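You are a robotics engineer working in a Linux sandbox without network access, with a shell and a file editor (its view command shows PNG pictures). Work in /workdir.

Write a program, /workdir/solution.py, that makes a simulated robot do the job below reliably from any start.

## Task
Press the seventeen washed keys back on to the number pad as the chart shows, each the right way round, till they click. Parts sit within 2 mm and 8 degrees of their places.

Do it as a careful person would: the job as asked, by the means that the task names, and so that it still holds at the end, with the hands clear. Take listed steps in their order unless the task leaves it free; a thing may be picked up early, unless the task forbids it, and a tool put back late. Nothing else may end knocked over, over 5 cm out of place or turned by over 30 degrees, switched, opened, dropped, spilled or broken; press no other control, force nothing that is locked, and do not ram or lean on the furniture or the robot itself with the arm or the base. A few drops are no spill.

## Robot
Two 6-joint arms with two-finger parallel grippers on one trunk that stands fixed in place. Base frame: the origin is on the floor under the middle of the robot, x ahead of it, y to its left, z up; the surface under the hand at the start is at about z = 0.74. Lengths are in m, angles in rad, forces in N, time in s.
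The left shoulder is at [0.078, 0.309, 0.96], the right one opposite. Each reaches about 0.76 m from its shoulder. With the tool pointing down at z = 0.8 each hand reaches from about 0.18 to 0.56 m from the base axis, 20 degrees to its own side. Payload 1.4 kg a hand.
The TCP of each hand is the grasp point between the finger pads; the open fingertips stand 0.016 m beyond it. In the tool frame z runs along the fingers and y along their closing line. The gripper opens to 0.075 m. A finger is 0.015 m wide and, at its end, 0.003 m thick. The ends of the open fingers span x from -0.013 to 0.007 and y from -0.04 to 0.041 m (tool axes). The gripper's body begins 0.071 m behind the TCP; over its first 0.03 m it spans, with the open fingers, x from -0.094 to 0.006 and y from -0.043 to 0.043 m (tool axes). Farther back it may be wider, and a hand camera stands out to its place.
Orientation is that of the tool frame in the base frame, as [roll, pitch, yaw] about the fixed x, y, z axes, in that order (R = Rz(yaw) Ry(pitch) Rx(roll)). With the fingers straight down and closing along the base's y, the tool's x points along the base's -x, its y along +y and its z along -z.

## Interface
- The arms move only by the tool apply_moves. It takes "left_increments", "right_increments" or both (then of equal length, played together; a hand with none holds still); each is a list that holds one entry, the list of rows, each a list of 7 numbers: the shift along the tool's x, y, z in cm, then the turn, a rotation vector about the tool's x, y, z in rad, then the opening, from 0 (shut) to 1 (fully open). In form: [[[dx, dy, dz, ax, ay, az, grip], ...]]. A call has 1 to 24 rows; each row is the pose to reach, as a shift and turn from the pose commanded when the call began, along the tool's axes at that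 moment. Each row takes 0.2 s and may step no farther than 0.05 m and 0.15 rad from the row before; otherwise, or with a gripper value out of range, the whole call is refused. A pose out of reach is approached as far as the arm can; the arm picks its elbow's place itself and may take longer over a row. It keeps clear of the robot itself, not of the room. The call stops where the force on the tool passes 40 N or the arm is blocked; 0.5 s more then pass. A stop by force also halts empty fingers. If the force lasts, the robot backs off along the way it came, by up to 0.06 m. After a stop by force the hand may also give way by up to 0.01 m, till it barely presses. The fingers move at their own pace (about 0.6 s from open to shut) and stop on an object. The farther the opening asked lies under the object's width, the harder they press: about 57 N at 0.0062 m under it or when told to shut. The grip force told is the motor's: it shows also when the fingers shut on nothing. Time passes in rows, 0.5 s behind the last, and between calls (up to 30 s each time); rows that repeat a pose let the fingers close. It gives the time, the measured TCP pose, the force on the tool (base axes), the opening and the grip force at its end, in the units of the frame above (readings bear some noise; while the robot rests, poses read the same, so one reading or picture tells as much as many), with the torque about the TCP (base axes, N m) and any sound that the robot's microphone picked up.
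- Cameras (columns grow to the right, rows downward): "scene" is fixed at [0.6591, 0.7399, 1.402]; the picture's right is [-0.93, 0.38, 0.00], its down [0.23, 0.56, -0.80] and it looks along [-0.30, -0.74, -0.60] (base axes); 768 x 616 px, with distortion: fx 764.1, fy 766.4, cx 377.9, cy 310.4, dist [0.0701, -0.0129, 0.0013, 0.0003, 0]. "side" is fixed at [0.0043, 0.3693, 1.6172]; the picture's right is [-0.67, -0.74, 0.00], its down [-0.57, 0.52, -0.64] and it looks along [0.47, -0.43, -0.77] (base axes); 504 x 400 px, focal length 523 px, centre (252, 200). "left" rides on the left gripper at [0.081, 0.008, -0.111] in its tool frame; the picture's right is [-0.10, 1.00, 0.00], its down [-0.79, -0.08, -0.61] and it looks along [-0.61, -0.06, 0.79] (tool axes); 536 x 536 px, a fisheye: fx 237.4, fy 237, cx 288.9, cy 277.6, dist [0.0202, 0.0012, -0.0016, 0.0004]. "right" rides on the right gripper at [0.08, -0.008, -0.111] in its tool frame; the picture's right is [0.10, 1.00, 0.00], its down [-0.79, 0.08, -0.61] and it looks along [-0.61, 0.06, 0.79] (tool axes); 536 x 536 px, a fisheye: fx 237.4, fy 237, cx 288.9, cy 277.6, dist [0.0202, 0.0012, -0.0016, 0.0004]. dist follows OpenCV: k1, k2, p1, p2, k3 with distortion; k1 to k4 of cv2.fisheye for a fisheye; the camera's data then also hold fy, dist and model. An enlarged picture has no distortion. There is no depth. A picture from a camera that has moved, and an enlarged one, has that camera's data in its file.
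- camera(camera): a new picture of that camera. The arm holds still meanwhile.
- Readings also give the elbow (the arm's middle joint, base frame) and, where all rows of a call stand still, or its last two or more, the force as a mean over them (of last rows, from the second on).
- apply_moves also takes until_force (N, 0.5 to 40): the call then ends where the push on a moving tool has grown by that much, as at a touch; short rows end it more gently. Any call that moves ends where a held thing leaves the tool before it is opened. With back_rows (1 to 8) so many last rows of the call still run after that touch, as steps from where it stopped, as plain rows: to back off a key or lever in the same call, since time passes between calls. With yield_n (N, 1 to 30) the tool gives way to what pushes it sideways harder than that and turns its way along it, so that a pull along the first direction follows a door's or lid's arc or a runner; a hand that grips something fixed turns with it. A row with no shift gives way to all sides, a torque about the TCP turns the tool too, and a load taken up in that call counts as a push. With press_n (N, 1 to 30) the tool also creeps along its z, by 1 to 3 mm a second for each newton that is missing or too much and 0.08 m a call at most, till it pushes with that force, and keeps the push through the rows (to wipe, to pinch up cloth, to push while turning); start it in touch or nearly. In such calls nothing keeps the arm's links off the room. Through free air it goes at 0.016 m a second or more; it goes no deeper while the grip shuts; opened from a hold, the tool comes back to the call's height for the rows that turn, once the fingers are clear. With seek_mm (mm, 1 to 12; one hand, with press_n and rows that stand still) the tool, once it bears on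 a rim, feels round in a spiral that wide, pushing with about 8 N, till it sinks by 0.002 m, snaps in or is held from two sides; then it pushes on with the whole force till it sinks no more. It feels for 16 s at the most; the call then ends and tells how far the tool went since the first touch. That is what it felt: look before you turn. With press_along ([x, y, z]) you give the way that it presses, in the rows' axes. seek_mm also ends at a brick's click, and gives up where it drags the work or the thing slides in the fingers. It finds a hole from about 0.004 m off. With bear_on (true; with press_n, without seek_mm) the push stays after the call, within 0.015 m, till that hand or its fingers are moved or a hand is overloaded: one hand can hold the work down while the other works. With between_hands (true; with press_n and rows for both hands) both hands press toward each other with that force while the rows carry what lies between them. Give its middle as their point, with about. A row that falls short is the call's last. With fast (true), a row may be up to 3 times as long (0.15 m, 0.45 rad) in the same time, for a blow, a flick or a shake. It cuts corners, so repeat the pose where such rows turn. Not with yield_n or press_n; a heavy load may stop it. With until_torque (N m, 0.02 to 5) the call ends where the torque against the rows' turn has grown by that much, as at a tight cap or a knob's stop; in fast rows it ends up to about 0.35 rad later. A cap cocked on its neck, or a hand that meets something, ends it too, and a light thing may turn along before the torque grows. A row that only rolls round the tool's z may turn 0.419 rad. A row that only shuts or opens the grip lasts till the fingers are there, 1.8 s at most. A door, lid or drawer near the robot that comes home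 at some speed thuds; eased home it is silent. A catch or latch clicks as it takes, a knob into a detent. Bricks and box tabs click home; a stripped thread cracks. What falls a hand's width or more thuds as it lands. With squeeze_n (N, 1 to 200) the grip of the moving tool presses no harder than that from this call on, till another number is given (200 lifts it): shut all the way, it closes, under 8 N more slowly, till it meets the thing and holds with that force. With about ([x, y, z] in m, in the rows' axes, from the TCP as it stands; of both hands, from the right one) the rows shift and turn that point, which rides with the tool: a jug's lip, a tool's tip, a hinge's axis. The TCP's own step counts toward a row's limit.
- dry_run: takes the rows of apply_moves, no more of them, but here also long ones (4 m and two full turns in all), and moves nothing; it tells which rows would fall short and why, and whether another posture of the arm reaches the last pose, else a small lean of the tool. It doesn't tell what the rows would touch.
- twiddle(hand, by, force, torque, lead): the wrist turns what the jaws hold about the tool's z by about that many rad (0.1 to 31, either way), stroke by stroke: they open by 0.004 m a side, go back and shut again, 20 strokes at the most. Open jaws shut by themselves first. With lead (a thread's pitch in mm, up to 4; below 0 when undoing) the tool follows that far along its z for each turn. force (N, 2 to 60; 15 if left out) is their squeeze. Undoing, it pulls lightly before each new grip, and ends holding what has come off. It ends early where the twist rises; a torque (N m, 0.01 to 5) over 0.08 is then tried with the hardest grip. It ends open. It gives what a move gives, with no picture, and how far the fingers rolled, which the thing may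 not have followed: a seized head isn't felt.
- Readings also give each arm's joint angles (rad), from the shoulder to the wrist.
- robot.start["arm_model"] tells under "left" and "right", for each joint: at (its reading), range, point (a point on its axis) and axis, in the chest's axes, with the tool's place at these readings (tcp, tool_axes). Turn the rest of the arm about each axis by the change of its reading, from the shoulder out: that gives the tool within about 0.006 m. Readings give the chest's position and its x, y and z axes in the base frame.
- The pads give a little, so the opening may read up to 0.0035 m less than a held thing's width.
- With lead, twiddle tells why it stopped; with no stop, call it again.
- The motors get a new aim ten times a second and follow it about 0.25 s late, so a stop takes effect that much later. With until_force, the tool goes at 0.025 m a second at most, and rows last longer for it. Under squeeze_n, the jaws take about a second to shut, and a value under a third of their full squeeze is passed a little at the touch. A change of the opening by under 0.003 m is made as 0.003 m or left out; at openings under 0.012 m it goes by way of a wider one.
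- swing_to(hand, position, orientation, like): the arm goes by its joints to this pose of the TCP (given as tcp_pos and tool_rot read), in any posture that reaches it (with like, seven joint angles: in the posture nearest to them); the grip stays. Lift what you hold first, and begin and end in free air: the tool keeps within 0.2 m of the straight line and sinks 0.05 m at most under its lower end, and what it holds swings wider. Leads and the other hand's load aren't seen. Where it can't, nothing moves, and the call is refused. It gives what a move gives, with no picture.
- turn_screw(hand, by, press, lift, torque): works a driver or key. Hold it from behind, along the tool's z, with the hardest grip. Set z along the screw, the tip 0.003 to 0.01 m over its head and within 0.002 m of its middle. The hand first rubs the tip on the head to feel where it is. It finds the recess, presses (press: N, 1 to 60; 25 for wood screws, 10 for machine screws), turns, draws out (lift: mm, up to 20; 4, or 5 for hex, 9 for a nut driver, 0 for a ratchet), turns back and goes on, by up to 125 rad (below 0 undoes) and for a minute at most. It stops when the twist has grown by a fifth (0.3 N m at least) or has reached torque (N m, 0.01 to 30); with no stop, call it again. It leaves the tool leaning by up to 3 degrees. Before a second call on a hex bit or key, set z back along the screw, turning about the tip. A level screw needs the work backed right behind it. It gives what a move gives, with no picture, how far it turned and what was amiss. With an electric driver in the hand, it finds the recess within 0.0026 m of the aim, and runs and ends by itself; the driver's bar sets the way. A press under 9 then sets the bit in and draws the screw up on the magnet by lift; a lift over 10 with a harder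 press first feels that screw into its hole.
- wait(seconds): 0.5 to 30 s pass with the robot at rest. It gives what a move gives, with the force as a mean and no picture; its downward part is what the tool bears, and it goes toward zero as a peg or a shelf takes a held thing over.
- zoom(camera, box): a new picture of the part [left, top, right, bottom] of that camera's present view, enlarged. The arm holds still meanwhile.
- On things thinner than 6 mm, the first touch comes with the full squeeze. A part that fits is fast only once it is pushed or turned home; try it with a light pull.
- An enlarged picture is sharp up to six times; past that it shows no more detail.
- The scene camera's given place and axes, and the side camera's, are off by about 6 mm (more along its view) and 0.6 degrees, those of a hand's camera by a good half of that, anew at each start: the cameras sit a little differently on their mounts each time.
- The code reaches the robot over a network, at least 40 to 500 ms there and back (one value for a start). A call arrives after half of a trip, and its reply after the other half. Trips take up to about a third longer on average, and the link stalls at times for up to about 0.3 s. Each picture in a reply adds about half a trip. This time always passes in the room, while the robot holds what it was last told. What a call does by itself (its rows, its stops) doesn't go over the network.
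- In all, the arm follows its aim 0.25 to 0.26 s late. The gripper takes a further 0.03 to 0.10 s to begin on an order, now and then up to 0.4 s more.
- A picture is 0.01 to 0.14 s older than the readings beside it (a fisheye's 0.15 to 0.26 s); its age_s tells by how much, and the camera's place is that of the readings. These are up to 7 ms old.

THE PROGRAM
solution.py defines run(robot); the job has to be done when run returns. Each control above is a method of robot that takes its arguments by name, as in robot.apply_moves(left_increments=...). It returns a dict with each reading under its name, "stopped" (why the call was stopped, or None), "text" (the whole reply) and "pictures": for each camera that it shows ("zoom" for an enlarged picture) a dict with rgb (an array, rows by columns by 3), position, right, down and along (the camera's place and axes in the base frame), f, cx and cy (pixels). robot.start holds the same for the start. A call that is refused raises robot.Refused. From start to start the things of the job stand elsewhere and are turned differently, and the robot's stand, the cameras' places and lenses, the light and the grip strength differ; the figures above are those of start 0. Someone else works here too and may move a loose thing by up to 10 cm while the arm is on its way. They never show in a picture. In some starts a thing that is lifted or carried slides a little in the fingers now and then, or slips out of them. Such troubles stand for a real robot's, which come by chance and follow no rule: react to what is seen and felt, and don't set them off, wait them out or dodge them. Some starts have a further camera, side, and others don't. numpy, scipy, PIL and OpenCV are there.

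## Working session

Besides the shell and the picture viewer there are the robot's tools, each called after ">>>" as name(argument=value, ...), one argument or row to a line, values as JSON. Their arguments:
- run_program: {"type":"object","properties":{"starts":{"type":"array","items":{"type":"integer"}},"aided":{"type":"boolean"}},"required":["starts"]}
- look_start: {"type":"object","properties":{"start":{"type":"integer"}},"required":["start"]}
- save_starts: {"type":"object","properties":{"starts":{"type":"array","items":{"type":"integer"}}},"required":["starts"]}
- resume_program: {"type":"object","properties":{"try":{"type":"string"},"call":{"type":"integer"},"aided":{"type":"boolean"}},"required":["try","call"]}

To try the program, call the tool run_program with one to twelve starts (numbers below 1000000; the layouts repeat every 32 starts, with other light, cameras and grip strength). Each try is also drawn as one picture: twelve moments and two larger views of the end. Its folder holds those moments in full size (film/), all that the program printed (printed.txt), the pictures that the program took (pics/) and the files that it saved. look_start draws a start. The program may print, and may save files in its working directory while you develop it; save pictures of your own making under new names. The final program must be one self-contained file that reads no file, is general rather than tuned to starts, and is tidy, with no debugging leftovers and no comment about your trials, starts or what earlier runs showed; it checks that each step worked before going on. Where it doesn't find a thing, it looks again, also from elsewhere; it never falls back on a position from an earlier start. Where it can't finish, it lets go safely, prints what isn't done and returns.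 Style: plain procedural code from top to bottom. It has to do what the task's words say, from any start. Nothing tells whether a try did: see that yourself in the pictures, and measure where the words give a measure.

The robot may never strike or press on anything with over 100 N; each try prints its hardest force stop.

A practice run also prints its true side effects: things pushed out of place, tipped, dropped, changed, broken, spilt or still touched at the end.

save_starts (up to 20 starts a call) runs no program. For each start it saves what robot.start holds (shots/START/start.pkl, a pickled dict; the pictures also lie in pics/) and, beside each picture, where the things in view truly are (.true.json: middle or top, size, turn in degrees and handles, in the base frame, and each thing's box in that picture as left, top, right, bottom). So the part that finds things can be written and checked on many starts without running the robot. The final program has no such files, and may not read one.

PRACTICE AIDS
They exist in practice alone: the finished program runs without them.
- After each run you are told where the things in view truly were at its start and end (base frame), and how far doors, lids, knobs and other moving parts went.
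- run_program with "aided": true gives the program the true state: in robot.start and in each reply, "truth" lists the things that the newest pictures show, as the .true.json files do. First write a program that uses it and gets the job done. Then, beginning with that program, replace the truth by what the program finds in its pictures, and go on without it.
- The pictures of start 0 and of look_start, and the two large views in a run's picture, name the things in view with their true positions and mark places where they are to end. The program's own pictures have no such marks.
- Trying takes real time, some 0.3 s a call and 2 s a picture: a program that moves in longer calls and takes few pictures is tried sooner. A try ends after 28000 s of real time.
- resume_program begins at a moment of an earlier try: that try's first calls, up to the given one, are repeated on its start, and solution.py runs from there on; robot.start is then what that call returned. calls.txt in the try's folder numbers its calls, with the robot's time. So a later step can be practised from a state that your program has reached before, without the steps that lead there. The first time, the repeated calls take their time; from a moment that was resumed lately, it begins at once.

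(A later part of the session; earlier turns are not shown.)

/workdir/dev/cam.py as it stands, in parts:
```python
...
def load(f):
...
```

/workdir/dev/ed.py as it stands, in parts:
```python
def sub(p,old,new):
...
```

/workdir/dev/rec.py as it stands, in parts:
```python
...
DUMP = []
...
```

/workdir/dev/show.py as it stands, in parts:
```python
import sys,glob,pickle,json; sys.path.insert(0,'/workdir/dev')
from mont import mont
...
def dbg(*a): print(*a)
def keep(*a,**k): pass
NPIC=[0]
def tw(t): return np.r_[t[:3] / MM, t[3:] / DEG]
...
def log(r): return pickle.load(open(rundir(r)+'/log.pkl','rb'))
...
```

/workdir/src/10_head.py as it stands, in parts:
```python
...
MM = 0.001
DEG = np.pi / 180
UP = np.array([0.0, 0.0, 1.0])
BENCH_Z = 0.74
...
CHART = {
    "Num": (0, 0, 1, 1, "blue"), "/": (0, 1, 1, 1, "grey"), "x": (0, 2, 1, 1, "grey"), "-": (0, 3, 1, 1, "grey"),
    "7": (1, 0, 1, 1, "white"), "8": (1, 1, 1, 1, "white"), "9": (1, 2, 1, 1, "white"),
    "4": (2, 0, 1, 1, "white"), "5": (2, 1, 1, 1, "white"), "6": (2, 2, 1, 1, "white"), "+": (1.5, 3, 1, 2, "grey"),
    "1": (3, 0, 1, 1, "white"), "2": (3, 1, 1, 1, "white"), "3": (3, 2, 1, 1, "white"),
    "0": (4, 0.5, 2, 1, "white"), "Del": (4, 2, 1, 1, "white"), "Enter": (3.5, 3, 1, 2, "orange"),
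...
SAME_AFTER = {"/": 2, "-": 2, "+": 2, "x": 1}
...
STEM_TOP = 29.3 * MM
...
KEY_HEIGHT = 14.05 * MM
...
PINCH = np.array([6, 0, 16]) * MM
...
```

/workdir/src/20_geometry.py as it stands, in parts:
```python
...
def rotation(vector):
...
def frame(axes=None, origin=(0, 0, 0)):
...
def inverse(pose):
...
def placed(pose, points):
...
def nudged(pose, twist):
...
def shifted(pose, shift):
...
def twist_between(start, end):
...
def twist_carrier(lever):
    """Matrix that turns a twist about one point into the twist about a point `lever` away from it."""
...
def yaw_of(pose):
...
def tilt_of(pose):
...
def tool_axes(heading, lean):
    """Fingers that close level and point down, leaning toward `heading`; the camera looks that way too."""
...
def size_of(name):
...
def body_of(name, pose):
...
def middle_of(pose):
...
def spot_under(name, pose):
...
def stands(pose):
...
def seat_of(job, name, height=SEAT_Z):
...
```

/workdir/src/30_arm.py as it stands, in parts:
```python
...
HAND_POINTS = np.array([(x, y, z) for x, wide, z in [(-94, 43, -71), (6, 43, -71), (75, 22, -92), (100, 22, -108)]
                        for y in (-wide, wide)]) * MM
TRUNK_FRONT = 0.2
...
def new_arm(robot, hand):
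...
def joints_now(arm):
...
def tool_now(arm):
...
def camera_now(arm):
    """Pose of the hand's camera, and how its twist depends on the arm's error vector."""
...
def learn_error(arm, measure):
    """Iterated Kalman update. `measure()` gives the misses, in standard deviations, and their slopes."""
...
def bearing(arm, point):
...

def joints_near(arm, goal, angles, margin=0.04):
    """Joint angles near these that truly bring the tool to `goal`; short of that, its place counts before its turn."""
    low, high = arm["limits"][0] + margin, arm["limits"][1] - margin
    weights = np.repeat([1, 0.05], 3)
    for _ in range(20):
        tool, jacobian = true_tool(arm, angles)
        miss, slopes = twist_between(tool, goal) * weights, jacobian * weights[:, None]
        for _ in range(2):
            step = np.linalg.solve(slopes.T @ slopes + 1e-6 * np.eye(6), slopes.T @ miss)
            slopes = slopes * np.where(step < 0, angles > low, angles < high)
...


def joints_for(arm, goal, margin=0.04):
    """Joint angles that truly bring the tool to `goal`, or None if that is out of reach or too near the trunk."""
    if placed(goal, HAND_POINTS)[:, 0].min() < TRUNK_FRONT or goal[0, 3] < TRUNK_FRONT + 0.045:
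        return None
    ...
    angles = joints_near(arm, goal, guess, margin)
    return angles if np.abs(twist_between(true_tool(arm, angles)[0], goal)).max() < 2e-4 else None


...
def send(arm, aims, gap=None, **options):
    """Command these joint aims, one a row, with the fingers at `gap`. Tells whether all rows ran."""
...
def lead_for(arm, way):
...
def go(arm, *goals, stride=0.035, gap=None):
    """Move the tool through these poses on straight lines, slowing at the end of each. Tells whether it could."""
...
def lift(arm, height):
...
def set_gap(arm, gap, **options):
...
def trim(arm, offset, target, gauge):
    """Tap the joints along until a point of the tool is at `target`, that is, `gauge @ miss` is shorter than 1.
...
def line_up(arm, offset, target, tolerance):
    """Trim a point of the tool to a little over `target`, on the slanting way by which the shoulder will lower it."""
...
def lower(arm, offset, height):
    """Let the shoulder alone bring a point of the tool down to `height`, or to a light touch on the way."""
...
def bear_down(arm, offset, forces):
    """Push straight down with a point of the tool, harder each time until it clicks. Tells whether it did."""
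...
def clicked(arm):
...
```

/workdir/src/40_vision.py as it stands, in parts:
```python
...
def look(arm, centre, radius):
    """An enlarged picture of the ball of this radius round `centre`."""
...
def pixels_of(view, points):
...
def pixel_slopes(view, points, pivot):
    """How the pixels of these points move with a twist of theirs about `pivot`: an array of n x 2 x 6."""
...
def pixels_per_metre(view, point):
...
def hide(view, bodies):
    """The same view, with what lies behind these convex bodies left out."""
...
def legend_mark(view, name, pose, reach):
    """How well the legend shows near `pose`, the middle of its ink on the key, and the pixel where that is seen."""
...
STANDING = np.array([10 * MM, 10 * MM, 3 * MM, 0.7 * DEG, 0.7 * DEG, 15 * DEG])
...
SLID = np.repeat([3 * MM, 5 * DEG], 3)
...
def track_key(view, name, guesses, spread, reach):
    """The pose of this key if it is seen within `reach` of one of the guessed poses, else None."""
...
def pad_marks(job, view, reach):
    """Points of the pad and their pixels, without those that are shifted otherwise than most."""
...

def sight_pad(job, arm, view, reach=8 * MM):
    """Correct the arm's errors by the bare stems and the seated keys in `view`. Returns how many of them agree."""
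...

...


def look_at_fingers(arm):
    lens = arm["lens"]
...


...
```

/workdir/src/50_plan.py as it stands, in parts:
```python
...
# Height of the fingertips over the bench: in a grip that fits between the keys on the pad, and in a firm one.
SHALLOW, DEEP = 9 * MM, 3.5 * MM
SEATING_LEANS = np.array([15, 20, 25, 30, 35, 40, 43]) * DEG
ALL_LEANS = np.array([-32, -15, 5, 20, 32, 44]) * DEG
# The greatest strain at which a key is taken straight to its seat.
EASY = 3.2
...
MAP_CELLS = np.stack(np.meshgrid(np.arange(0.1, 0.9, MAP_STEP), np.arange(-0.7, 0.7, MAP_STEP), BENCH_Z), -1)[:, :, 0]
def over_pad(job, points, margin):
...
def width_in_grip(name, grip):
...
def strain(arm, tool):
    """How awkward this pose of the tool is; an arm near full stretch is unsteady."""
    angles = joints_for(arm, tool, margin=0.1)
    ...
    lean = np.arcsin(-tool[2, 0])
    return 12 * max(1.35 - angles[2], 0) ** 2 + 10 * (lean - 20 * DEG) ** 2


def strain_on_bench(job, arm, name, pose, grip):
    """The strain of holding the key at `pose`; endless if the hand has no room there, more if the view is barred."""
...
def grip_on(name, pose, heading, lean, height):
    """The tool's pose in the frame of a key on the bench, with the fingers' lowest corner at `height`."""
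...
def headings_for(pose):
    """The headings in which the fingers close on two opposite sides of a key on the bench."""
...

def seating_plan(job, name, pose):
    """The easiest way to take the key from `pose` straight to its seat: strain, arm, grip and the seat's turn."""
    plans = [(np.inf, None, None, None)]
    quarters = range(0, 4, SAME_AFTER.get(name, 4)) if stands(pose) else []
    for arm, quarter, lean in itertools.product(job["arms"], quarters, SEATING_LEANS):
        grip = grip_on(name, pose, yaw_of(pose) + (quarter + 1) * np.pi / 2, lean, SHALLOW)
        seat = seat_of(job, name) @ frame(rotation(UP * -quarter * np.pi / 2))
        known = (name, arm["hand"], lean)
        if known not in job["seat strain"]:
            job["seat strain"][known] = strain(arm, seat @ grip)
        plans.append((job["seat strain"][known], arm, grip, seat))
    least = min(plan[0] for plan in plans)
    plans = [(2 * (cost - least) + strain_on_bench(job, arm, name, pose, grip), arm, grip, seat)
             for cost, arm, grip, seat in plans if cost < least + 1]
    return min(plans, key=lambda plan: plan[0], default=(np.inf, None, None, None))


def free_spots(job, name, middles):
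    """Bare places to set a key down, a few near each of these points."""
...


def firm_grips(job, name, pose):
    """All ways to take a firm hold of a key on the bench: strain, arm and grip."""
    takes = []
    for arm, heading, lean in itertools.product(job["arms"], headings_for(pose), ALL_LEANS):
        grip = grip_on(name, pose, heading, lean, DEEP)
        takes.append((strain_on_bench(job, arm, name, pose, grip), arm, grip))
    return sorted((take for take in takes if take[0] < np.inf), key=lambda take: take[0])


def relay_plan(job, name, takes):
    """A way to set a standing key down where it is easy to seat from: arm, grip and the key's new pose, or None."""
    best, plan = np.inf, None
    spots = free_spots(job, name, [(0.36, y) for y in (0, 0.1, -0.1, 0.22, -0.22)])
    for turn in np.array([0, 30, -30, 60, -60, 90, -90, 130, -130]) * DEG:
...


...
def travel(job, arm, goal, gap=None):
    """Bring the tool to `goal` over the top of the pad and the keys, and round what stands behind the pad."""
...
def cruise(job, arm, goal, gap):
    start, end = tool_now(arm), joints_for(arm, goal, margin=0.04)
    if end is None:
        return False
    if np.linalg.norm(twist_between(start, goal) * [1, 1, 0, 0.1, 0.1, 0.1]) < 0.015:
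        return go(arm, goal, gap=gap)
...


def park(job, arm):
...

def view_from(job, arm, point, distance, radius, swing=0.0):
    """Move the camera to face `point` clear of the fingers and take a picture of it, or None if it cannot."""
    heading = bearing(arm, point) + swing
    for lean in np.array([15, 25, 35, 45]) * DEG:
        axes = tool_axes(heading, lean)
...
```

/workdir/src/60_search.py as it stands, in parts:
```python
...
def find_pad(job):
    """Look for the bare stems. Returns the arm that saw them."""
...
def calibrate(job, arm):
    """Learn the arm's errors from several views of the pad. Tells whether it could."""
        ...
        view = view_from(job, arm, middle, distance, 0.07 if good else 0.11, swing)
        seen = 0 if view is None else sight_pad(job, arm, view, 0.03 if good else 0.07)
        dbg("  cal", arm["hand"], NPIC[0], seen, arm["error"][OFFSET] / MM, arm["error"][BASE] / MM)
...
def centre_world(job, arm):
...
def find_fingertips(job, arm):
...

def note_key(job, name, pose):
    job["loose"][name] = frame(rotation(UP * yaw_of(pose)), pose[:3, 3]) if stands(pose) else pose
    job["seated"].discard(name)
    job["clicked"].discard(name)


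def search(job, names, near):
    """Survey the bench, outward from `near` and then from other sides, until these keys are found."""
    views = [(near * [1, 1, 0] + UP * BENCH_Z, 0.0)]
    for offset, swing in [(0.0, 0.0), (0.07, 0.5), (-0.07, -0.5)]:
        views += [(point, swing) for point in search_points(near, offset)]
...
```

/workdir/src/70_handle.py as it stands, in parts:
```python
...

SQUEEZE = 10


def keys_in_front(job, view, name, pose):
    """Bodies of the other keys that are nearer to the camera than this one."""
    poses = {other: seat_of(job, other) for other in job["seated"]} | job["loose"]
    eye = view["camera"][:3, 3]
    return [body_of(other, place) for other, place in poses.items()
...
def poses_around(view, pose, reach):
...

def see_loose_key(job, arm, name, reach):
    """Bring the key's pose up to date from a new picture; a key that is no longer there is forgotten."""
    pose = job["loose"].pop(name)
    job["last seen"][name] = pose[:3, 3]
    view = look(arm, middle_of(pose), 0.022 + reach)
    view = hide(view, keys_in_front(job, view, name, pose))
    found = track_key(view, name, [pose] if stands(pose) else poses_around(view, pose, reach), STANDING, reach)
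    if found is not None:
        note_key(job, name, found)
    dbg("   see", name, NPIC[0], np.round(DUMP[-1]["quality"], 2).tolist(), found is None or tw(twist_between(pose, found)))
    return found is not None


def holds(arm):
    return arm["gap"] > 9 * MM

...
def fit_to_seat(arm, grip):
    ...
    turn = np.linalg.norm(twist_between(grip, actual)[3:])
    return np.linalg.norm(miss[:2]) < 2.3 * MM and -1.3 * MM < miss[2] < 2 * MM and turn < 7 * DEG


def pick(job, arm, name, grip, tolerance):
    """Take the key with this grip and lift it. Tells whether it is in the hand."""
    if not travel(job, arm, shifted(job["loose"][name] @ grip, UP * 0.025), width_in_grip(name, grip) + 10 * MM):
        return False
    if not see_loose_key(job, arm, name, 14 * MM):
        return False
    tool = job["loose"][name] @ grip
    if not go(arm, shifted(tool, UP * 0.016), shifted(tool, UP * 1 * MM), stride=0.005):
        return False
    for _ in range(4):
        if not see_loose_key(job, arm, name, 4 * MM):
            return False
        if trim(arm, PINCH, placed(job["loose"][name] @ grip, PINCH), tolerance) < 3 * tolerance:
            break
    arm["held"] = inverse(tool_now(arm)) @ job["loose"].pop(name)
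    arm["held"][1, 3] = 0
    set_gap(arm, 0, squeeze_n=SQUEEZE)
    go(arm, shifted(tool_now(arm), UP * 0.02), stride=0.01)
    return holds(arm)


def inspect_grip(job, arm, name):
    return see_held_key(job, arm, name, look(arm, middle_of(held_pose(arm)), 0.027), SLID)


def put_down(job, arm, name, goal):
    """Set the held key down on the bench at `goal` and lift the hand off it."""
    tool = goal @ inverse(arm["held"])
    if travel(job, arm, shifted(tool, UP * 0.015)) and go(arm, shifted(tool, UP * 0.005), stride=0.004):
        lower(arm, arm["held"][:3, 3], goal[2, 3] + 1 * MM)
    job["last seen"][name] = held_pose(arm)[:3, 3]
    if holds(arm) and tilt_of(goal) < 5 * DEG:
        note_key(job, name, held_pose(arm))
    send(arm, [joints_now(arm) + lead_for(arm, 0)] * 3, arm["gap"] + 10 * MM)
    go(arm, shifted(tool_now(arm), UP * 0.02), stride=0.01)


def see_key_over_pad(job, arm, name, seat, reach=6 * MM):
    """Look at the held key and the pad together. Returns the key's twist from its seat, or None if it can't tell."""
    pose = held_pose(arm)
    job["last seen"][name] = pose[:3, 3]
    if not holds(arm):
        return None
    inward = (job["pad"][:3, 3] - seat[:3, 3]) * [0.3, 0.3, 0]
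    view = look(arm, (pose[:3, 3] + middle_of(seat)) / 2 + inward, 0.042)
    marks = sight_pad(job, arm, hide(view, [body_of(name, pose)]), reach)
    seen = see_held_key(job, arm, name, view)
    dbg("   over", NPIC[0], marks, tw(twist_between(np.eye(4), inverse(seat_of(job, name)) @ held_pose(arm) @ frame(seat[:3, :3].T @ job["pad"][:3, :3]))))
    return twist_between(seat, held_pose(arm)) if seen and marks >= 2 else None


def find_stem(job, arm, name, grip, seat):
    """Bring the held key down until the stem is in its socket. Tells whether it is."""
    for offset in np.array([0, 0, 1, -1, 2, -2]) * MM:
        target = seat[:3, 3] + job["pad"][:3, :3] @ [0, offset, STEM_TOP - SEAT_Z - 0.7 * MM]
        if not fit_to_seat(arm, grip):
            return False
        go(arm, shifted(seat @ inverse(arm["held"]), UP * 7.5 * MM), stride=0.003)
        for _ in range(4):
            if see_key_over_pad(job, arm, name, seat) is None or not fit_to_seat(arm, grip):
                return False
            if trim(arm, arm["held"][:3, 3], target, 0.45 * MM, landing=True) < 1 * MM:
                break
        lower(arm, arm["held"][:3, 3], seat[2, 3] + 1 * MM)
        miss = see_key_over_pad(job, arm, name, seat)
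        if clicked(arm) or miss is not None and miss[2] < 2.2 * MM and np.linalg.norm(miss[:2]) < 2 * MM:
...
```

```bash
cd /workdir && cat > /tmp/e.py <<'E'
import sys; sys.path.insert(0,'/workdir/dev')
from ed import sub, between
sub('30_arm.py','''    weights = np.repeat([1, 0.05], 3)
''','''    weights = np.repeat([1, 0.05], 3)
    rearmost = min(placed(goal, HAND_POINTS)[:, 0].min(), goal[0, 3] - 0.045)
    goal = shifted(goal, [max(TRUNK_FRONT - rearmost, 0), 0, 0])
    if angles is None:
        angles = np.array([bearing(arm, goal[:3, 3]) * arm["axes"][0][2], 0.8, 1.5, 0.4, np.pi / 2, 0.0])
''')
sub('30_arm.py','def joints_near(arm, goal, angles, margin','def joints_near(arm, goal, angles=None, margin')
between('30_arm.py','    if placed(goal, HAND_POINTS)[:, 0].min() < TRUNK','    return angles if np.abs(tw','    angles = joints_near(arm, goal, margin=margin)\n')
sub('30_arm.py','def joints_for(arm, goal, margin=0.04):','def joints_for(arm, goal, margin):')

between('40_vision.py','def sight_pad(','def look_at_fingers(','''def fit_arm_to_pad(job, arm, view, reach):
    """Correct the arm's errors by the marks of the pad. Returns for each of them whether it then agrees."""
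    def measure():
        view["camera"][:], by_error = camera_now(arm)
        slopes = -pixel_slopes(view, points, view["camera"][:3, 3]).reshape(-1, 6) @ by_error
        return (pixels - pixels_of(view, points)).ravel() / noise, slopes / noise[:, None]

    before = view["camera"].copy()  # dbg
    doubt = arm["doubt"]
    for within in (reach, 3 * MM):
        points, pixels = pad_marks(job, view, within)
        if len(points) < 2:
            return np.zeros(1, bool)
        noise = np.where(placed(inverse(job["pad"]), points)[:, 2] < STEM_TOP, 0.35, 0.7).repeat(2)
        arm["doubt"] = doubt
        learn_error(arm, measure)
    keep("pad", view, points=points, pixels=pixels, before=before, pad=job["pad"], hand=arm["hand"], seated=set(job["seated"]))
    return np.abs(measure()[0]).reshape(-1, 2).max(axis=1) < 3.5


def fit_pad_to_view(job, view, reach):
    """Move the pad's pose to where its marks are seen."""
    guess, stiffness = job["pad"], np.diag(1 / np.square(SLID))
    for within in (reach, 5 * MM, 3 * MM, 3 * MM):
        points, pixels = pad_marks(job, view, within)
        slopes = pixel_slopes(view, points, job["pad"][:3, 3]).reshape(-1, 6) / 0.5
        pull = stiffness @ twist_between(job["pad"], guess) + slopes.T @ (pixels - pixels_of(view, points)).ravel() / 0.5
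        job["pad"] = nudged(job["pad"], np.linalg.solve(stiffness + slopes.T @ slopes, pull))


def sight_pad(job, arm, view, reach):
    """Correct the arm's errors by the pad in `view`, or the pad's pose if it has moved in its holder.

    Returns how many of its marks agree.
    """
    before, pad = {"error": arm["error"], "doubt": arm["doubt"]}, job["pad"]
    for least in (2, 5):
        agree = fit_arm_to_pad(job, arm, view, reach)
        if agree.sum() >= max(0.75 * len(agree), least):
            return agree.sum()
        arm.update(before)
        view["camera"][:] = camera_now(arm)[0]
        fit_pad_to_view(job, view, 12 * MM)
        dbg("   PAD MOVED?", NPIC[0], agree.sum(), len(agree), tw(twist_between(pad, job["pad"])))
    job["pad"] = pad
    return 0


def sight_bench(arm, name, pose):
    """Correct the arm's errors by a key that was just seen at `pose` and lies on the bench. Returns its new pose."""
    def measure():
        camera, by_error = camera_now(arm)
        foot = spot_under(name, camera @ seen)
        return (BENCH_Z - foot[2:]) / MM, (twist_carrier(foot - camera[:3, 3]) @ by_error)[2:3] / MM

    seen = inverse(camera_now(arm)[0]) @ pose
    learn_error(arm, measure)
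    return camera_now(arm)[0] @ seen


''')
sub('60_search.py','sight_pad(job, arm, view, 0.03 if good else 0.07)','fit_arm_to_pad(job, arm, view, 0.03 if good else 0.07).sum()')
between('60_search.py','def note_key(','    job["seated"].discard','''def note_key(job, name, pose):
    """Remember a key on the bench. One that looks the same after a turn is read as facing the robot."""
    if stands(pose):
        step = SAME_AFTER.get(name, 4) * np.pi / 2
        facing = job["yaw"].get(name, np.arctan2(-pose[0, 3], pose[1, 3]))
        job["yaw"][name] = yaw_of(pose) + step * round((facing - yaw_of(pose)) / step)
        pose = frame(rotation(UP * job["yaw"][name]), pose[:3, 3])
    job["loose"][name] = pose
    job["last seen"][name] = pose[:3, 3]
''')

sub('50_plan.py','SHALLOW, DEEP = 9 * MM','SHALLOW, DEEP = 9.9 * MM')
sub('50_plan.py','[-32, -15, 5, 20, 32, 44]','[-32, -15, 5, 20, 32, 42, 48]')
sub('50_plan.py','''    return 12 * max(1.35 - angles[2], 0) ** 2 + 10''','''    return 12 * max(1.35 - angles[2], angles[2] - 2.15, 0) ** 2 + 10''')
sub('50_plan.py','an arm near full stretch is unsteady','an arm near full stretch, or folded tight, is unsteady')
between('50_plan.py','def seating_plan(','def free_spots(','''def seating_plan(job, name, pose):
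    """The easiest way to take the key from `pose` straight to its seat: strain, arm and grip."""
    plans = []
    for arm, lean in itertools.product(job["arms"], SEATING_LEANS if stands(pose) else []):
        grip = grip_on(name, pose, yaw_of(pose) + np.pi / 2, lean, SHALLOW)
        known = (name, arm["hand"], lean)
        if known not in job["seat strain"]:
            job["seat strain"][known] = strain(arm, seat_of(job, name) @ grip)
        plans.append((job["seat strain"][known], arm, grip))
    least = min((plan[0] for plan in plans), default=np.inf)
    plans = [(2 * (cost - least) + strain_on_bench(job, arm, name, pose, grip), arm, grip)
             for cost, arm, grip in plans if cost < least + 1]
    return min(plans, key=lambda plan: plan[0], default=(np.inf, None, None))


''')
between('50_plan.py','    takes = []\n','    return sorted((take','''    takes = []
    for arm, heading, askew, lean in itertools.product(job["arms"], headings_for(pose), (0, 1, -1, 2, -2), ALL_LEANS):
        grip = grip_on(name, pose, heading + askew * 11 * DEG, lean, DEEP)
        takes.append((strain_on_bench(job, arm, name, pose, grip) + askew ** 2, arm, grip))
''')
sub('50_plan.py','[(0.36, y) for y in (0, 0.1, -0.1, 0.22, -0.22)]','[(0.38, y) for y in (0, 0.1, -0.1, 0.22, -0.22)]')
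sub('50_plan.py','''    start, end = tool_now(arm), joints_for(arm, goal, margin=0.04)
    if end is None:
        return False
''','''    start, end = tool_now(arm), joints_near(arm, goal)
''')
sub('50_plan.py','radius, swing=0.0):','radius, swing=0.0, least_lean=15):')
sub('50_plan.py','np.array([15, 25, 35, 45]) * DEG','np.arange(least_lean, 46, 10) * DEG')

between('70_handle.py','def see_loose_key(','def holds(','''def see_loose_key(job, arm, name, reach):
    """Bring the pose of a key on the bench up to date from a new picture. Tells whether it was seen."""
    pose = job["loose"][name]
    view = look(arm, middle_of(pose), 0.022 + reach)
    view = hide(view, keys_in_front(job, view, name, pose))
    found = track_key(view, name, [pose], STANDING, reach) if stands(pose) else None
    if found is None:
        found = track_key(view, name, poses_around(view, pose, reach), STANDING, 2 * MM)
    if found is not None:
        note_key(job, name, sight_bench(arm, name, found))
    dbg("   see", name, NPIC[0], np.round(DUMP[-1]["quality"], 2).tolist(), found is None or (tw(twist_between(pose, found)), "z %.1f" % (spot_under(name, found)[2] / MM)))
    return found is not None


''')
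sub('70_handle.py','< 2.3 * MM and -1.3 * MM < miss[2] < 2 * MM and turn < 7 * DEG','< 2.5 * MM and -0.7 * MM < miss[2] < 1.9 * MM and turn < 7 * DEG')
between('70_handle.py','def pick(','def inspect_grip(','''def pick(job, arm, name, grip, tolerance):
    """Take the key with this grip and lift it. Tells whether it is in the hand.

    `tolerance` is how far the fingers may be off: along the key, across it and in height.
    """
    if not travel(job, arm, shifted(job["loose"][name] @ grip, UP * 0.028), width_in_grip(name, grip) + 10 * MM):
        return False
    if not see_loose_key(job, arm, name, 18 * MM):
        del job["loose"][name]
        return False
    tool = job["loose"][name] @ grip
    if not go(arm, shifted(tool, UP * 0.016), shifted(tool, UP * 1 * MM), stride=0.005):
        lift(arm, 0.02)
        return False
    gauge = np.array([np.cross(tool[:3, 1], UP), tool[:3, 1], UP]) / tolerance[:, None]
    for _ in range(5):
        seen = see_loose_key(job, arm, name, 4 * MM)
        if trim(arm, PINCH, placed(job["loose"][name] @ grip, PINCH), gauge) or not seen:
            break
    arm["held"] = inverse(tool_now(arm)) @ job["loose"].pop(name)
    arm["held"][1, 3] = 0
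    set_gap(arm, 0, squeeze_n=SQUEEZE)
    lift(arm, 0.024)
    return holds(arm)


''')
between('70_handle.py','def put_down(',None,'''def put_down(job, arm, name, goal):
    """Set the held key down on the bench at `goal` and lift the hand off it."""
    tool = goal @ inverse(arm["held"])
    arrived = any(holds(arm) and travel(job, arm, shifted(tool, UP * 0.015)) for _ in range(3))
    if arrived and go(arm, shifted(tool, UP * 0.005), stride=0.004):
        lower(arm, arm["held"][:3, 3], goal[2, 3] + 1 * MM)
    job["last seen"][name] = held_pose(arm)[:3, 3]
    if holds(arm) and tilt_of(goal) < 5 * DEG:
        job["yaw"][name] = yaw_of(goal)
        note_key(job, name, held_pose(arm))
    send(arm, [joints_now(arm) + lead_for(arm, 0)] * 3, arm["gap"] + 10 * MM)
    lift(arm, 0.02)


def sight_seat(job, arm, name, reach, in_hand=()):
    """Look at the pad round this key's seat. Returns the view, or None if the pad can't be made out in it."""
    seat = seat_of(job, name)
    inward = (job["pad"][:3, 3] - seat[:3, 3]) * [0.3, 0.3, 0]
    view = look(arm, (placed(tool_now(arm), PINCH) + seat[:3, 3]) / 2 + inward, 0.042)
    return view if sight_pad(job, arm, hide(view, in_hand), reach) else None


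def see_key_over_pad(job, arm, name, reach=6 * MM):
    """Look at the held key and the pad together. Returns the key's place from its seat, or None if it can't tell."""
    job["last seen"][name] = held_pose(arm)[:3, 3]
    view = sight_seat(job, arm, name, reach, [body_of(name, held_pose(arm))]) if holds(arm) else None
    if view is None or not see_held_key(job, arm, name, view):
        return None
    dbg("   over", NPIC[0], tw(twist_between(np.eye(4), inverse(seat_of(job, name)) @ held_pose(arm))))
    return placed(inverse(seat_of(job, name)), held_pose(arm)[:3, 3])


def crowded_sides(job, name):
    """The directions, along the pad's axes, in which seated keys border on this key's seat."""
    sides = set()
    for other in job["seated"]:
        apart = np.array([CHART[other][1] - CHART[name][1], CHART[name][0] - CHART[other][0]])
        between = np.abs(apart) - np.add(size_of(name), size_of(other)) / 2
        if between.max() == 0 and between.min() < 0:
            sides.add((*np.sign(apart) * (between == 0), 0))
    return sides


def find_stem(job, arm, name, grip):
    """Bring the held key down until the stem is in its socket. Tells whether it is."""
    approach = UP * 6.5 * MM - 1.7 * MM * np.sum(list(crowded_sides(job, name)), axis=0)
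    for offset in np.array([0, 0, 1, -1]) * MM:
        if not fit_to_seat(arm, grip):
            return False
        go(arm, seat_of(job, name) @ frame(origin=approach) @ inverse(arm["held"]), stride=0.003)
        for _ in range(4):
            if see_key_over_pad(job, arm, name) is None or not fit_to_seat(arm, grip):
                return False
            target = placed(seat_of(job, name, STEM_TOP), [0, offset, -0.7 * MM])
            if line_up(arm, arm["held"][:3, 3], target, 0.45 * MM):
                break
        lower(arm, arm["held"][:3, 3], seat_of(job, name)[2, 3] + 1 * MM)
        miss = see_key_over_pad(job, arm, name)
        if clicked(arm) or miss is not None and miss[2] < 2.2 * MM and np.linalg.norm(miss[:2]) < 2 * MM:
            return True
        lift(arm, 0.01)
    return False


def let_go_on_pad(arm):
    """Open the fingers just clear of the seated key, so that they don't press on its neighbours, and lift."""
    width = arm["gap"]
    for more in (3.2 * MM, 4 * MM):
        set_gap(arm, width + more)
        if arm["gap"] > width + 1.5 * MM:
            break
    z0 = tool_now(arm)[2, 3]  # dbg
    lift(arm, 0.016)
    dbg("   open", width, arm["gap"], "rose %.1f" % ((tool_now(arm)[2, 3] - z0) / MM))


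def legend_offset(job, view, name):
    """How far from its place the legend of a seated key is seen; endless if it isn't."""
    score, point, pixel = legend_mark(view, name, seat_of(job, name), 3 * MM)
    point = placed(seat_of(job, name), point)
    return np.linalg.norm(pixel - pixels_of(view, point)) / pixels_per_metre(view, point) if score > 0.7 else np.inf


def check_pad(job, arm):
    """Look at the whole pad. A key that stands proud no longer counts as clicked, one off its stem not as seated."""
    offsets = {}
    for swing in (0, 0.5, -0.5):
        view = view_from(job, arm, placed(job["pad"], UP * STEM_TOP), 0.2, 0.068, swing, least_lean=35)
        if view is not None and sight_pad(job, arm, view, 12 * MM) >= 8:
            offsets = {name: min(legend_offset(job, view, name), offsets.get(name, np.inf)) for name in job["seated"]}
            dbg("   check", NPIC[0], {name: round(float(offset / MM), 2) for name, offset in offsets.items() if offset > 0.2 * MM})
            if all(offset < PROUD for offset in offsets.values()):
                break
    job["clicked"] -= {name for name, offset in offsets.items() if offset >= PROUD}
    job["seated"] -= {name for name, offset in offsets.items() if offset > 2.5 * MM}


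def press_home(job, name):
    """Press a key that is on its stem with the shut fingertips."""
    seat, top = seat_of(job, name), UP * (KEY_HEIGHT + 1 * MM)
    tools = [seat @ frame(axes, top - axes @ PINCH) for axes in (tool_axes(np.pi / 2, lean) for lean in SEATING_LEANS)]
    arm, tool = min(itertools.product(job["arms"], tools), key=lambda choice: strain(*choice))
    if travel(job, arm, shifted(tool, UP * 0.016), 0) and sight_seat(job, arm, name, 10 * MM):
        go(arm, shifted(tool, UP * 5 * MM), stride=0.003)
        line_up(arm, PINCH, placed(seat_of(job, name), top), 0.8 * MM)
        arm["heard"] = ""
        lower(arm, PINCH, placed(seat, top)[2])
        bear_down(arm, PINCH, (16, 24, 32))
        lift(arm, 0.016)
        job["clicked"].add(name)
    check_pad(job, arm)


def seat_key(job, arm, name, grip):
    """Carry the held key to its stem and press it home. Tells whether it was left there."""
    arm["heard"] = ""
    arrived = travel(job, arm, shifted(seat_of(job, name) @ inverse(arm["held"]), UP * 0.022))
    job["last seen"][name] = held_pose(arm)[:3, 3]
    if not arrived or see_key_over_pad(job, arm, name, 12 * MM) is None or not find_stem(job, arm, name, grip):
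        return False
    hemmed_in = crowded_sides(job, name) >= {(-1, 0, 0), (1, 0, 0)}
    if not hemmed_in:
        bear_down(arm, arm["held"][:3, 3], (15, 19))
    let_go_on_pad(arm)
    job["seated"].add(name)
    if clicked(arm):
        job["clicked"].add(name)
    return True


def set_aside(job, arm, name, grip):
    """Put a key that can't be seated from this grip back on the bench."""
    if over_pad(job, tool_now(arm)[:3, 3], 0.02):
        lift(arm, 0.02)
    if holds(arm):
        inspect_grip(job, arm, name)
        for held in (arm["held"], inverse(grip)):
            plan = relay_plan(job, name, [(0, arm, inverse(held))])
            if plan:
                arm["held"] = held
                put_down(job, arm, name, plan[2])
                return


def advance_key(job, name):
    """Do the next step for one key: find it, stand it up, move it to a better place, seat it or press it home.

    Tells whether there was a step to try.
    """
    if name in job["seated"]:
        dbg("PRESS", name)
        press_home(job, name)
        return True
    if name not in job["loose"]:
        search(job, [name], job["last seen"].get(name, job["pad"][:3, 3]))
    if name not in job["loose"]:
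        return False
    pose = job["loose"][name]
    cost, arm, grip = seating_plan(job, name, pose)
    dbg("KEY", name, "cost %.1f" % cost, arm and (arm["hand"], round(np.arcsin(-grip[2, 0]) / DEG)), "t", job["arms"][0]["robot"].last["t"], "call", CALLS[0], middle_of(pose) / MM, "%.0f %.0f" % (yaw_of(pose) / DEG, tilt_of(pose) / DEG))
    if cost < EASY:
        if pick(job, arm, name, grip, FINE):
            fit = inspect_grip(job, arm, name) and fit_to_seat(arm, grip)
            if not (fit and seat_key(job, arm, name, grip)):
                dbg("  SET ASIDE", name, arm["gap"])
                set_aside(job, arm, name, grip)
            if fit:
                check_pad(job, arm)
        return True
    plan = (relay_plan if stands(pose) else righting_plan)(job, name, firm_grips(job, name, pose))
    if plan:
        arm, grip, goal = plan
        dbg("  relay", arm["hand"], round(np.arcsin(-(pose @ grip)[2, 0]) / DEG), goal[:3, 3] / MM, "%.0f %.0f" % (yaw_of(goal) / DEG, tilt_of(goal) / DEG))
        if pick(job, arm, name, grip, COARSE):
            inspect_grip(job, arm, name)
            put_down(job, arm, name, goal)
    return plan is not None


def new_job(robot):
    return {
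        "arms": [new_arm(robot, hand) for hand in ("right", "left")], "pad": frame(origin=[0.5, 0, BENCH_Z]),
        "bench": np.zeros(MAP_CELLS.shape[:2], np.uint8), "loose": {}, "last seen": {}, "yaw": {}, "seated": set(),
        "clicked": set(), "seat strain": {},
    }


def get_bearings(job):
    """Find the pad and calibrate both arms on it. Tells whether that worked."""
    first = find_pad(job)
    if first is None or not calibrate(job, first):
        return False
    centre_world(job, first)
    second = next(arm for arm in job["arms"] if arm is not first)
    return find_fingertips(job, first) and calibrate(job, second) and find_fingertips(job, second)


def run(robot):
    job = new_job(robot)
    if get_bearings(job):
        dbg("PAD", job["pad"][:3, 3] / MM, yaw_of(job["pad"]) / DEG)
        search(job, CHART, job["pad"][:3, 3])
        keep("map", None, bench=job["bench"].copy(), unseen=job["unseen"], loose=dict(job["loose"]), pad=job["pad"], errors=[arm["error"] for arm in job["arms"]])
        steps_left = dict.fromkeys(CHART, STEPS_PER_KEY)
        while name := next((name for name in CHART if name not in job["clicked"] and steps_left[name] > 0), None):
            steps_left[name] -= 1 if advance_key(job, name) else STEPS_PER_KEY // 2
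    for arm in job["arms"]:
        park(job, arm)
    left = [name for name in CHART if name not in job["clicked"]]
    print("Not done: these keys are not home: " + ", ".join(left) if left else "All seventeen keys are home.")
''')
sub('70_handle.py','SQUEEZE = 10\n','''SQUEEZE = 10
STEPS_PER_KEY = 16
FINE = np.array([1.0, 1.0, 0.35]) * MM
COARSE = np.array([2.0, 2.0, 1.0]) * MM
# A key whose legend is seen farther than this from its place is not home.
PROUD = 0.5 * MM
''')
E
python /tmp/e.py && sh dev/build.sh
cat > dev/mock.py <<'E'
import sys,time,types; sys.path.insert(0,'/workdir/dev')
from show import *
import show
NAMES="Num / x - 7 8 9 + 4 5 6 1 2 3 Enter 0".split()
def mockjob(r):
    s=int(r.split('.')[1]); L=log(r)
    job=new_job(types.SimpleNamespace(start=pickle.load(open('/workdir/shots/%d/start.pkl'%(s%32),'rb'))))
    m=next(e for e in L if e['tag']=='map')
    job.update(bench=m['bench'],unseen=m['unseen'],loose=dict(m['loose']),pad=[e for e in L if e['tag']=='pad'][5]['pad'])
    for arm,err in zip(job['arms'],m.get('errors',[])): arm['error']=err
    return job
E
cat > /tmp/d.py <<'E'
import sys; sys.path.insert(0,'/workdir/dev')
from mock import *
show.dbg=lambda *a:None
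for r in sys.argv[1:]:
    job=mockjob(r); t=time.time(); out=[]
    for n,p in list(job['loose'].items()): note_key(job,n,p)
    for n in CHART:
        p=job['loose'][n]; c=seating_plan(job,n,p)[0]
        if c>=EASY:
            tk=firm_grips(job,n,p); pl=relay_plan(job,n,tk)
            if pl:
                arm,g,goal=pl; tool=p@g
                out.append('%s:%s lean%d elbow%.2f n%d ->%s %.0f'%(n,arm['hand'][0],np.arcsin(-tool[2,0])/DEG+.5,joints_near(arm,tool)[2],len(tk),(goal[:2,3]/MM).round(),yaw_of(goal)/DEG))
            else: out.append(n+': NONE')
        del job['loose'][n]
    print(r,'%.0fs'%(time.time()-t),' | '.join(out))
E
python /tmp/d.py 22.{5..16}
```

```text
22.5 9s /:l lean20 elbow1.15 n58 ->[380. -20.] -90 | -:l lean20 elbow1.62 n71 ->[380. -20.] -90 | 8:l lean42 elbow1.09 n25 ->[380. -20.] -90 | 5:l lean20 elbow1.73 n56 ->[380. -20.] -90 | +:l lean20 elbow1.31 n55 ->[380.   0.] -90 | 3:r lean32 elbow1.16 n25 ->[ 420. -220.] -90
22.6 7s -:l lean32 elbow1.46 n33 ->[380.   0.] -91 | 4:r lean20 elbow1.50 n74 ->[380.   0.] -91 | +:l lean20 elbow1.88 n105 ->[380.   0.] -91 | 0:r lean32 elbow1.15 n20 ->[ 420. -220.] -91
22.7 6s x:l lean20 elbow2.40 n83 ->[380.   0.] -91 | +:l lean20 elbow1.41 n61 ->[380.   0.] -91 | 2:r lean32 elbow1.22 n17 ->[ 420. -240.] -91
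22.8 9s x:l lean20 elbow1.97 n100 ->[360.   0.] -91 | -:l lean32 elbow1.43 n29 ->[360.   0.] -91 | 7:l lean20 elbow1.67 n82 ->[360.   0.] -91 | +:l lean20 elbow1.76 n77 ->[360.   0.] -91 | 2:r lean20 elbow1.18 n48 ->[ 420. -220.] -91
22.9 10s Num:r lean20 elbow2.27 n81 ->[380. -40.] -89 | -:l lean20 elbow1.47 n73 ->[380. -40.] -89 | 9: NONE | 5:l lean20 elbow2.39 n76 ->[380. -40.] -89 | +:l lean20 elbow1.79 n39 ->[380.   0.] -89 | Del:r lean20 elbow1.95 n96 ->[380.   0.] -89 | Enter:r lean32 elbow1.08 n24 ->[ 420. -220.] -89
22.10 10s -:l lean42 elbow1.13 n19 ->[380.   0.] -90 | 8:l lean32 elbow1.18 n24 ->[380.   0.] -90 | 4:r lean20 elbow1.07 n55 ->[ 360. -220.] -90 | +:l lean20 elbow1.65 n61 ->[380.   0.] -90 | 0:r lean32 elbow1.18 n27 ->[ 380. -260.] -90 | Del:l lean20 elbow1.46 n91 ->[380.   0.] -90
22.11 6s -:l lean20 elbow1.78 n80 ->[380.   0.] -90 | 5:l lean20 elbow2.39 n73 ->[380.   0.] -90 | +:l lean20 elbow1.21 n54 ->[380.   0.] -90
22.12 21s Num:r lean20 elbow1.40 n71 ->[380.   0.] -90 | -:l lean42 elbow0.96 n8 ->[380.   0.] -90 | 9:r lean32 elbow0.99 n15 ->[380.   0.] -90 | 4:r lean48 elbow0.84 n5 ->[380.   0.] -90 | 1:r lean32 elbow1.11 n21 ->[380.   0.] -90 | 2:r lean20 elbow1.39 n72 ->[380.   0.] -90 | 3: NONE | 0:r lean20 elbow1.18 n88 ->[380.   0.] -90 | Enter:r lean20 elbow1.32 n67 ->[380.   0.] -90
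22.13 10s -:l lean20 elbow1.46 n70 ->[340.  60.] -90 | 9:r lean32 elbow1.09 n31 ->[ 360. -100.] -90 | 5:l lean20 elbow2.21 n52 ->[340. -40.] -90 | +:l lean20 elbow1.56 n67 ->[360.   0.] -90
22.14 10s x:l lean20 elbow1.87 n85 ->[360. 100.] -90 | -:l lean20 elbow1.37 n55 ->[340. -20.] -90 | 4:r lean32 elbow1.03 n26 ->[380. -40.] -90 | +:l lean32 elbow1.43 n44 ->[380. -40.] -90
22.15 7s -:l lean32 elbow1.36 n45 ->[380.   0.] -91 | 8:l lean42 elbow1.25 n14 ->[380.   0.] -91 | +:l lean32 elbow1.40 n47 ->[380.   0.] -91
22.16 11s 7:r lean20 elbow1.50 n81 ->[380.   0.] -89 | 9:r lean32 elbow1.21 n26 ->[380.   0.] -89 | 4:r lean32 elbow1.44 n45 ->[380.   0.] -89 | 1:r lean20 elbow2.00 n61 ->[380.   0.] -89 | 2:l lean32 elbow0.81 n19 ->[380.   0.] -89 | 0:r lean20 elbow1.01 n36 ->[ 420. -100.] -89
```

```bash
cd /workdir && wc -l src/* dev/*.py && cat dev/build.sh && cat dev/rec.py
```

```text
    51 src/10_head.py
    48 src/15_legends.py
   111 src/20_geometry.py
   317 src/30_arm.py
   446 src/40_vision.py
   200 src/50_plan.py
   113 src/60_search.py
   311 src/70_handle.py
    20 dev/an8.py
    23 dev/base.py
    69 dev/base2.py
    63 dev/calib1.py
    19 dev/cam.py
    15 dev/crop.py
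    23 dev/e1.py
    30 dev/e10.py
    47 dev/e11.py
    26 dev/e2.py
    32 dev/e3.py
    13 dev/e4.py
    22 dev/e5.py
    41 dev/e6.py
    20 dev/e7.py
    13 dev/e8.py
    13 dev/e9.py
     4 dev/ed.py
     9 dev/evalpick.py
    13 dev/glyph.py
    16 dev/glyph2.py
    25 dev/kin.py
    39 dev/lib7.py
    11 dev/mock.py
    16 dev/mont.py
     6 dev/onpad.py
    13 dev/padmove.py
    40 dev/rec.py
    17 dev/refit.py
    52 dev/shape.py
    50 dev/shape2.py
    24 dev/shape3.py
     9 dev/shiftleg.py
    27 dev/show.py
    35 dev/x1.py
  2492 total
cd /workdir && cat src/*.py dev/rec.py $1 > solution.py && python -c "compile(open('/workdir/solution.py').read(),'s','exec')"


import pickle as _pickle
np.set_printoptions(precision=1, suppress=True, linewidth=200)
DUMP = []
_LOG = open('dbg.txt', 'w')
def dbg(*a): print(*a, file=_LOG, flush=True)
def tw(t): return np.r_[t[:3] / MM, t[3:] / DEG]
def keep(tag, view=None, **k):
    if view is not None:
        view = dict(view, rgb=None, space=None, hidden=np.packbits(view['hidden']), camera=view['camera'].copy(), n=NPIC[0])
    DUMP.append(dict(tag=tag, view=view, **k))
NPIC = [0]; CALLS = [0]; MAXCALLS = globals().get('MAXCALLS', 1300)
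class Rec:
    def __init__(s, r): s.r = r; s.start = r.start; s.Refused = r.Refused
    def __getattr__(s, n):
        def f(**k):
            CALLS[0] += 1
            if CALLS[0] > MAXCALLS: raise SystemExit('call cap')
            out = getattr(s.r, n)(**k)
            if n in ('zoom', 'camera'): NPIC[0] += 1; DUMP.append(dict(tag='truth', view=None, n=NPIC[0], call=CALLS[0], truth=out.get('truth')))
            else:
                s.last = out
                for key, v in out.items():
                    if key not in s.start and 'mean force' not in key and 'allow a turn' not in key and key not in ('truth', 'stops so far') and not key.startswith('stopped') and v != 'snap': dbg('   >>', key, v)
                if out['stopped']: dbg('   >> STOP', out['stopped'])
            return out
        return f
_send = send
SENDS = []
def send(arm, aims, gap=None, **o):
    import sys as _s
    a0, m0 = arm['aim'].copy(), arm['motors'].copy()
    r = _send(arm, aims, gap, **o)
    SENDS.append(dict(by=_s._getframe(1).f_code.co_name, hand=arm['hand'], a0=a0, m0=m0, aims=np.array(aims), m1=arm['motors'].copy(), lead=arm['lead'].copy(), tap=arm['tap'].copy(), call=CALLS[0], play=arm['error'][PLAY].copy(), t=r['t'], force=r[arm['hand'] + '_wrist_force']))
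    return r
_run = run
def run(robot):
    try: _run(Rec(robot))
    finally: _pickle.dump(DUMP, open('log.pkl', 'wb')); _pickle.dump(SENDS, open('sends.pkl', 'wb'))
```

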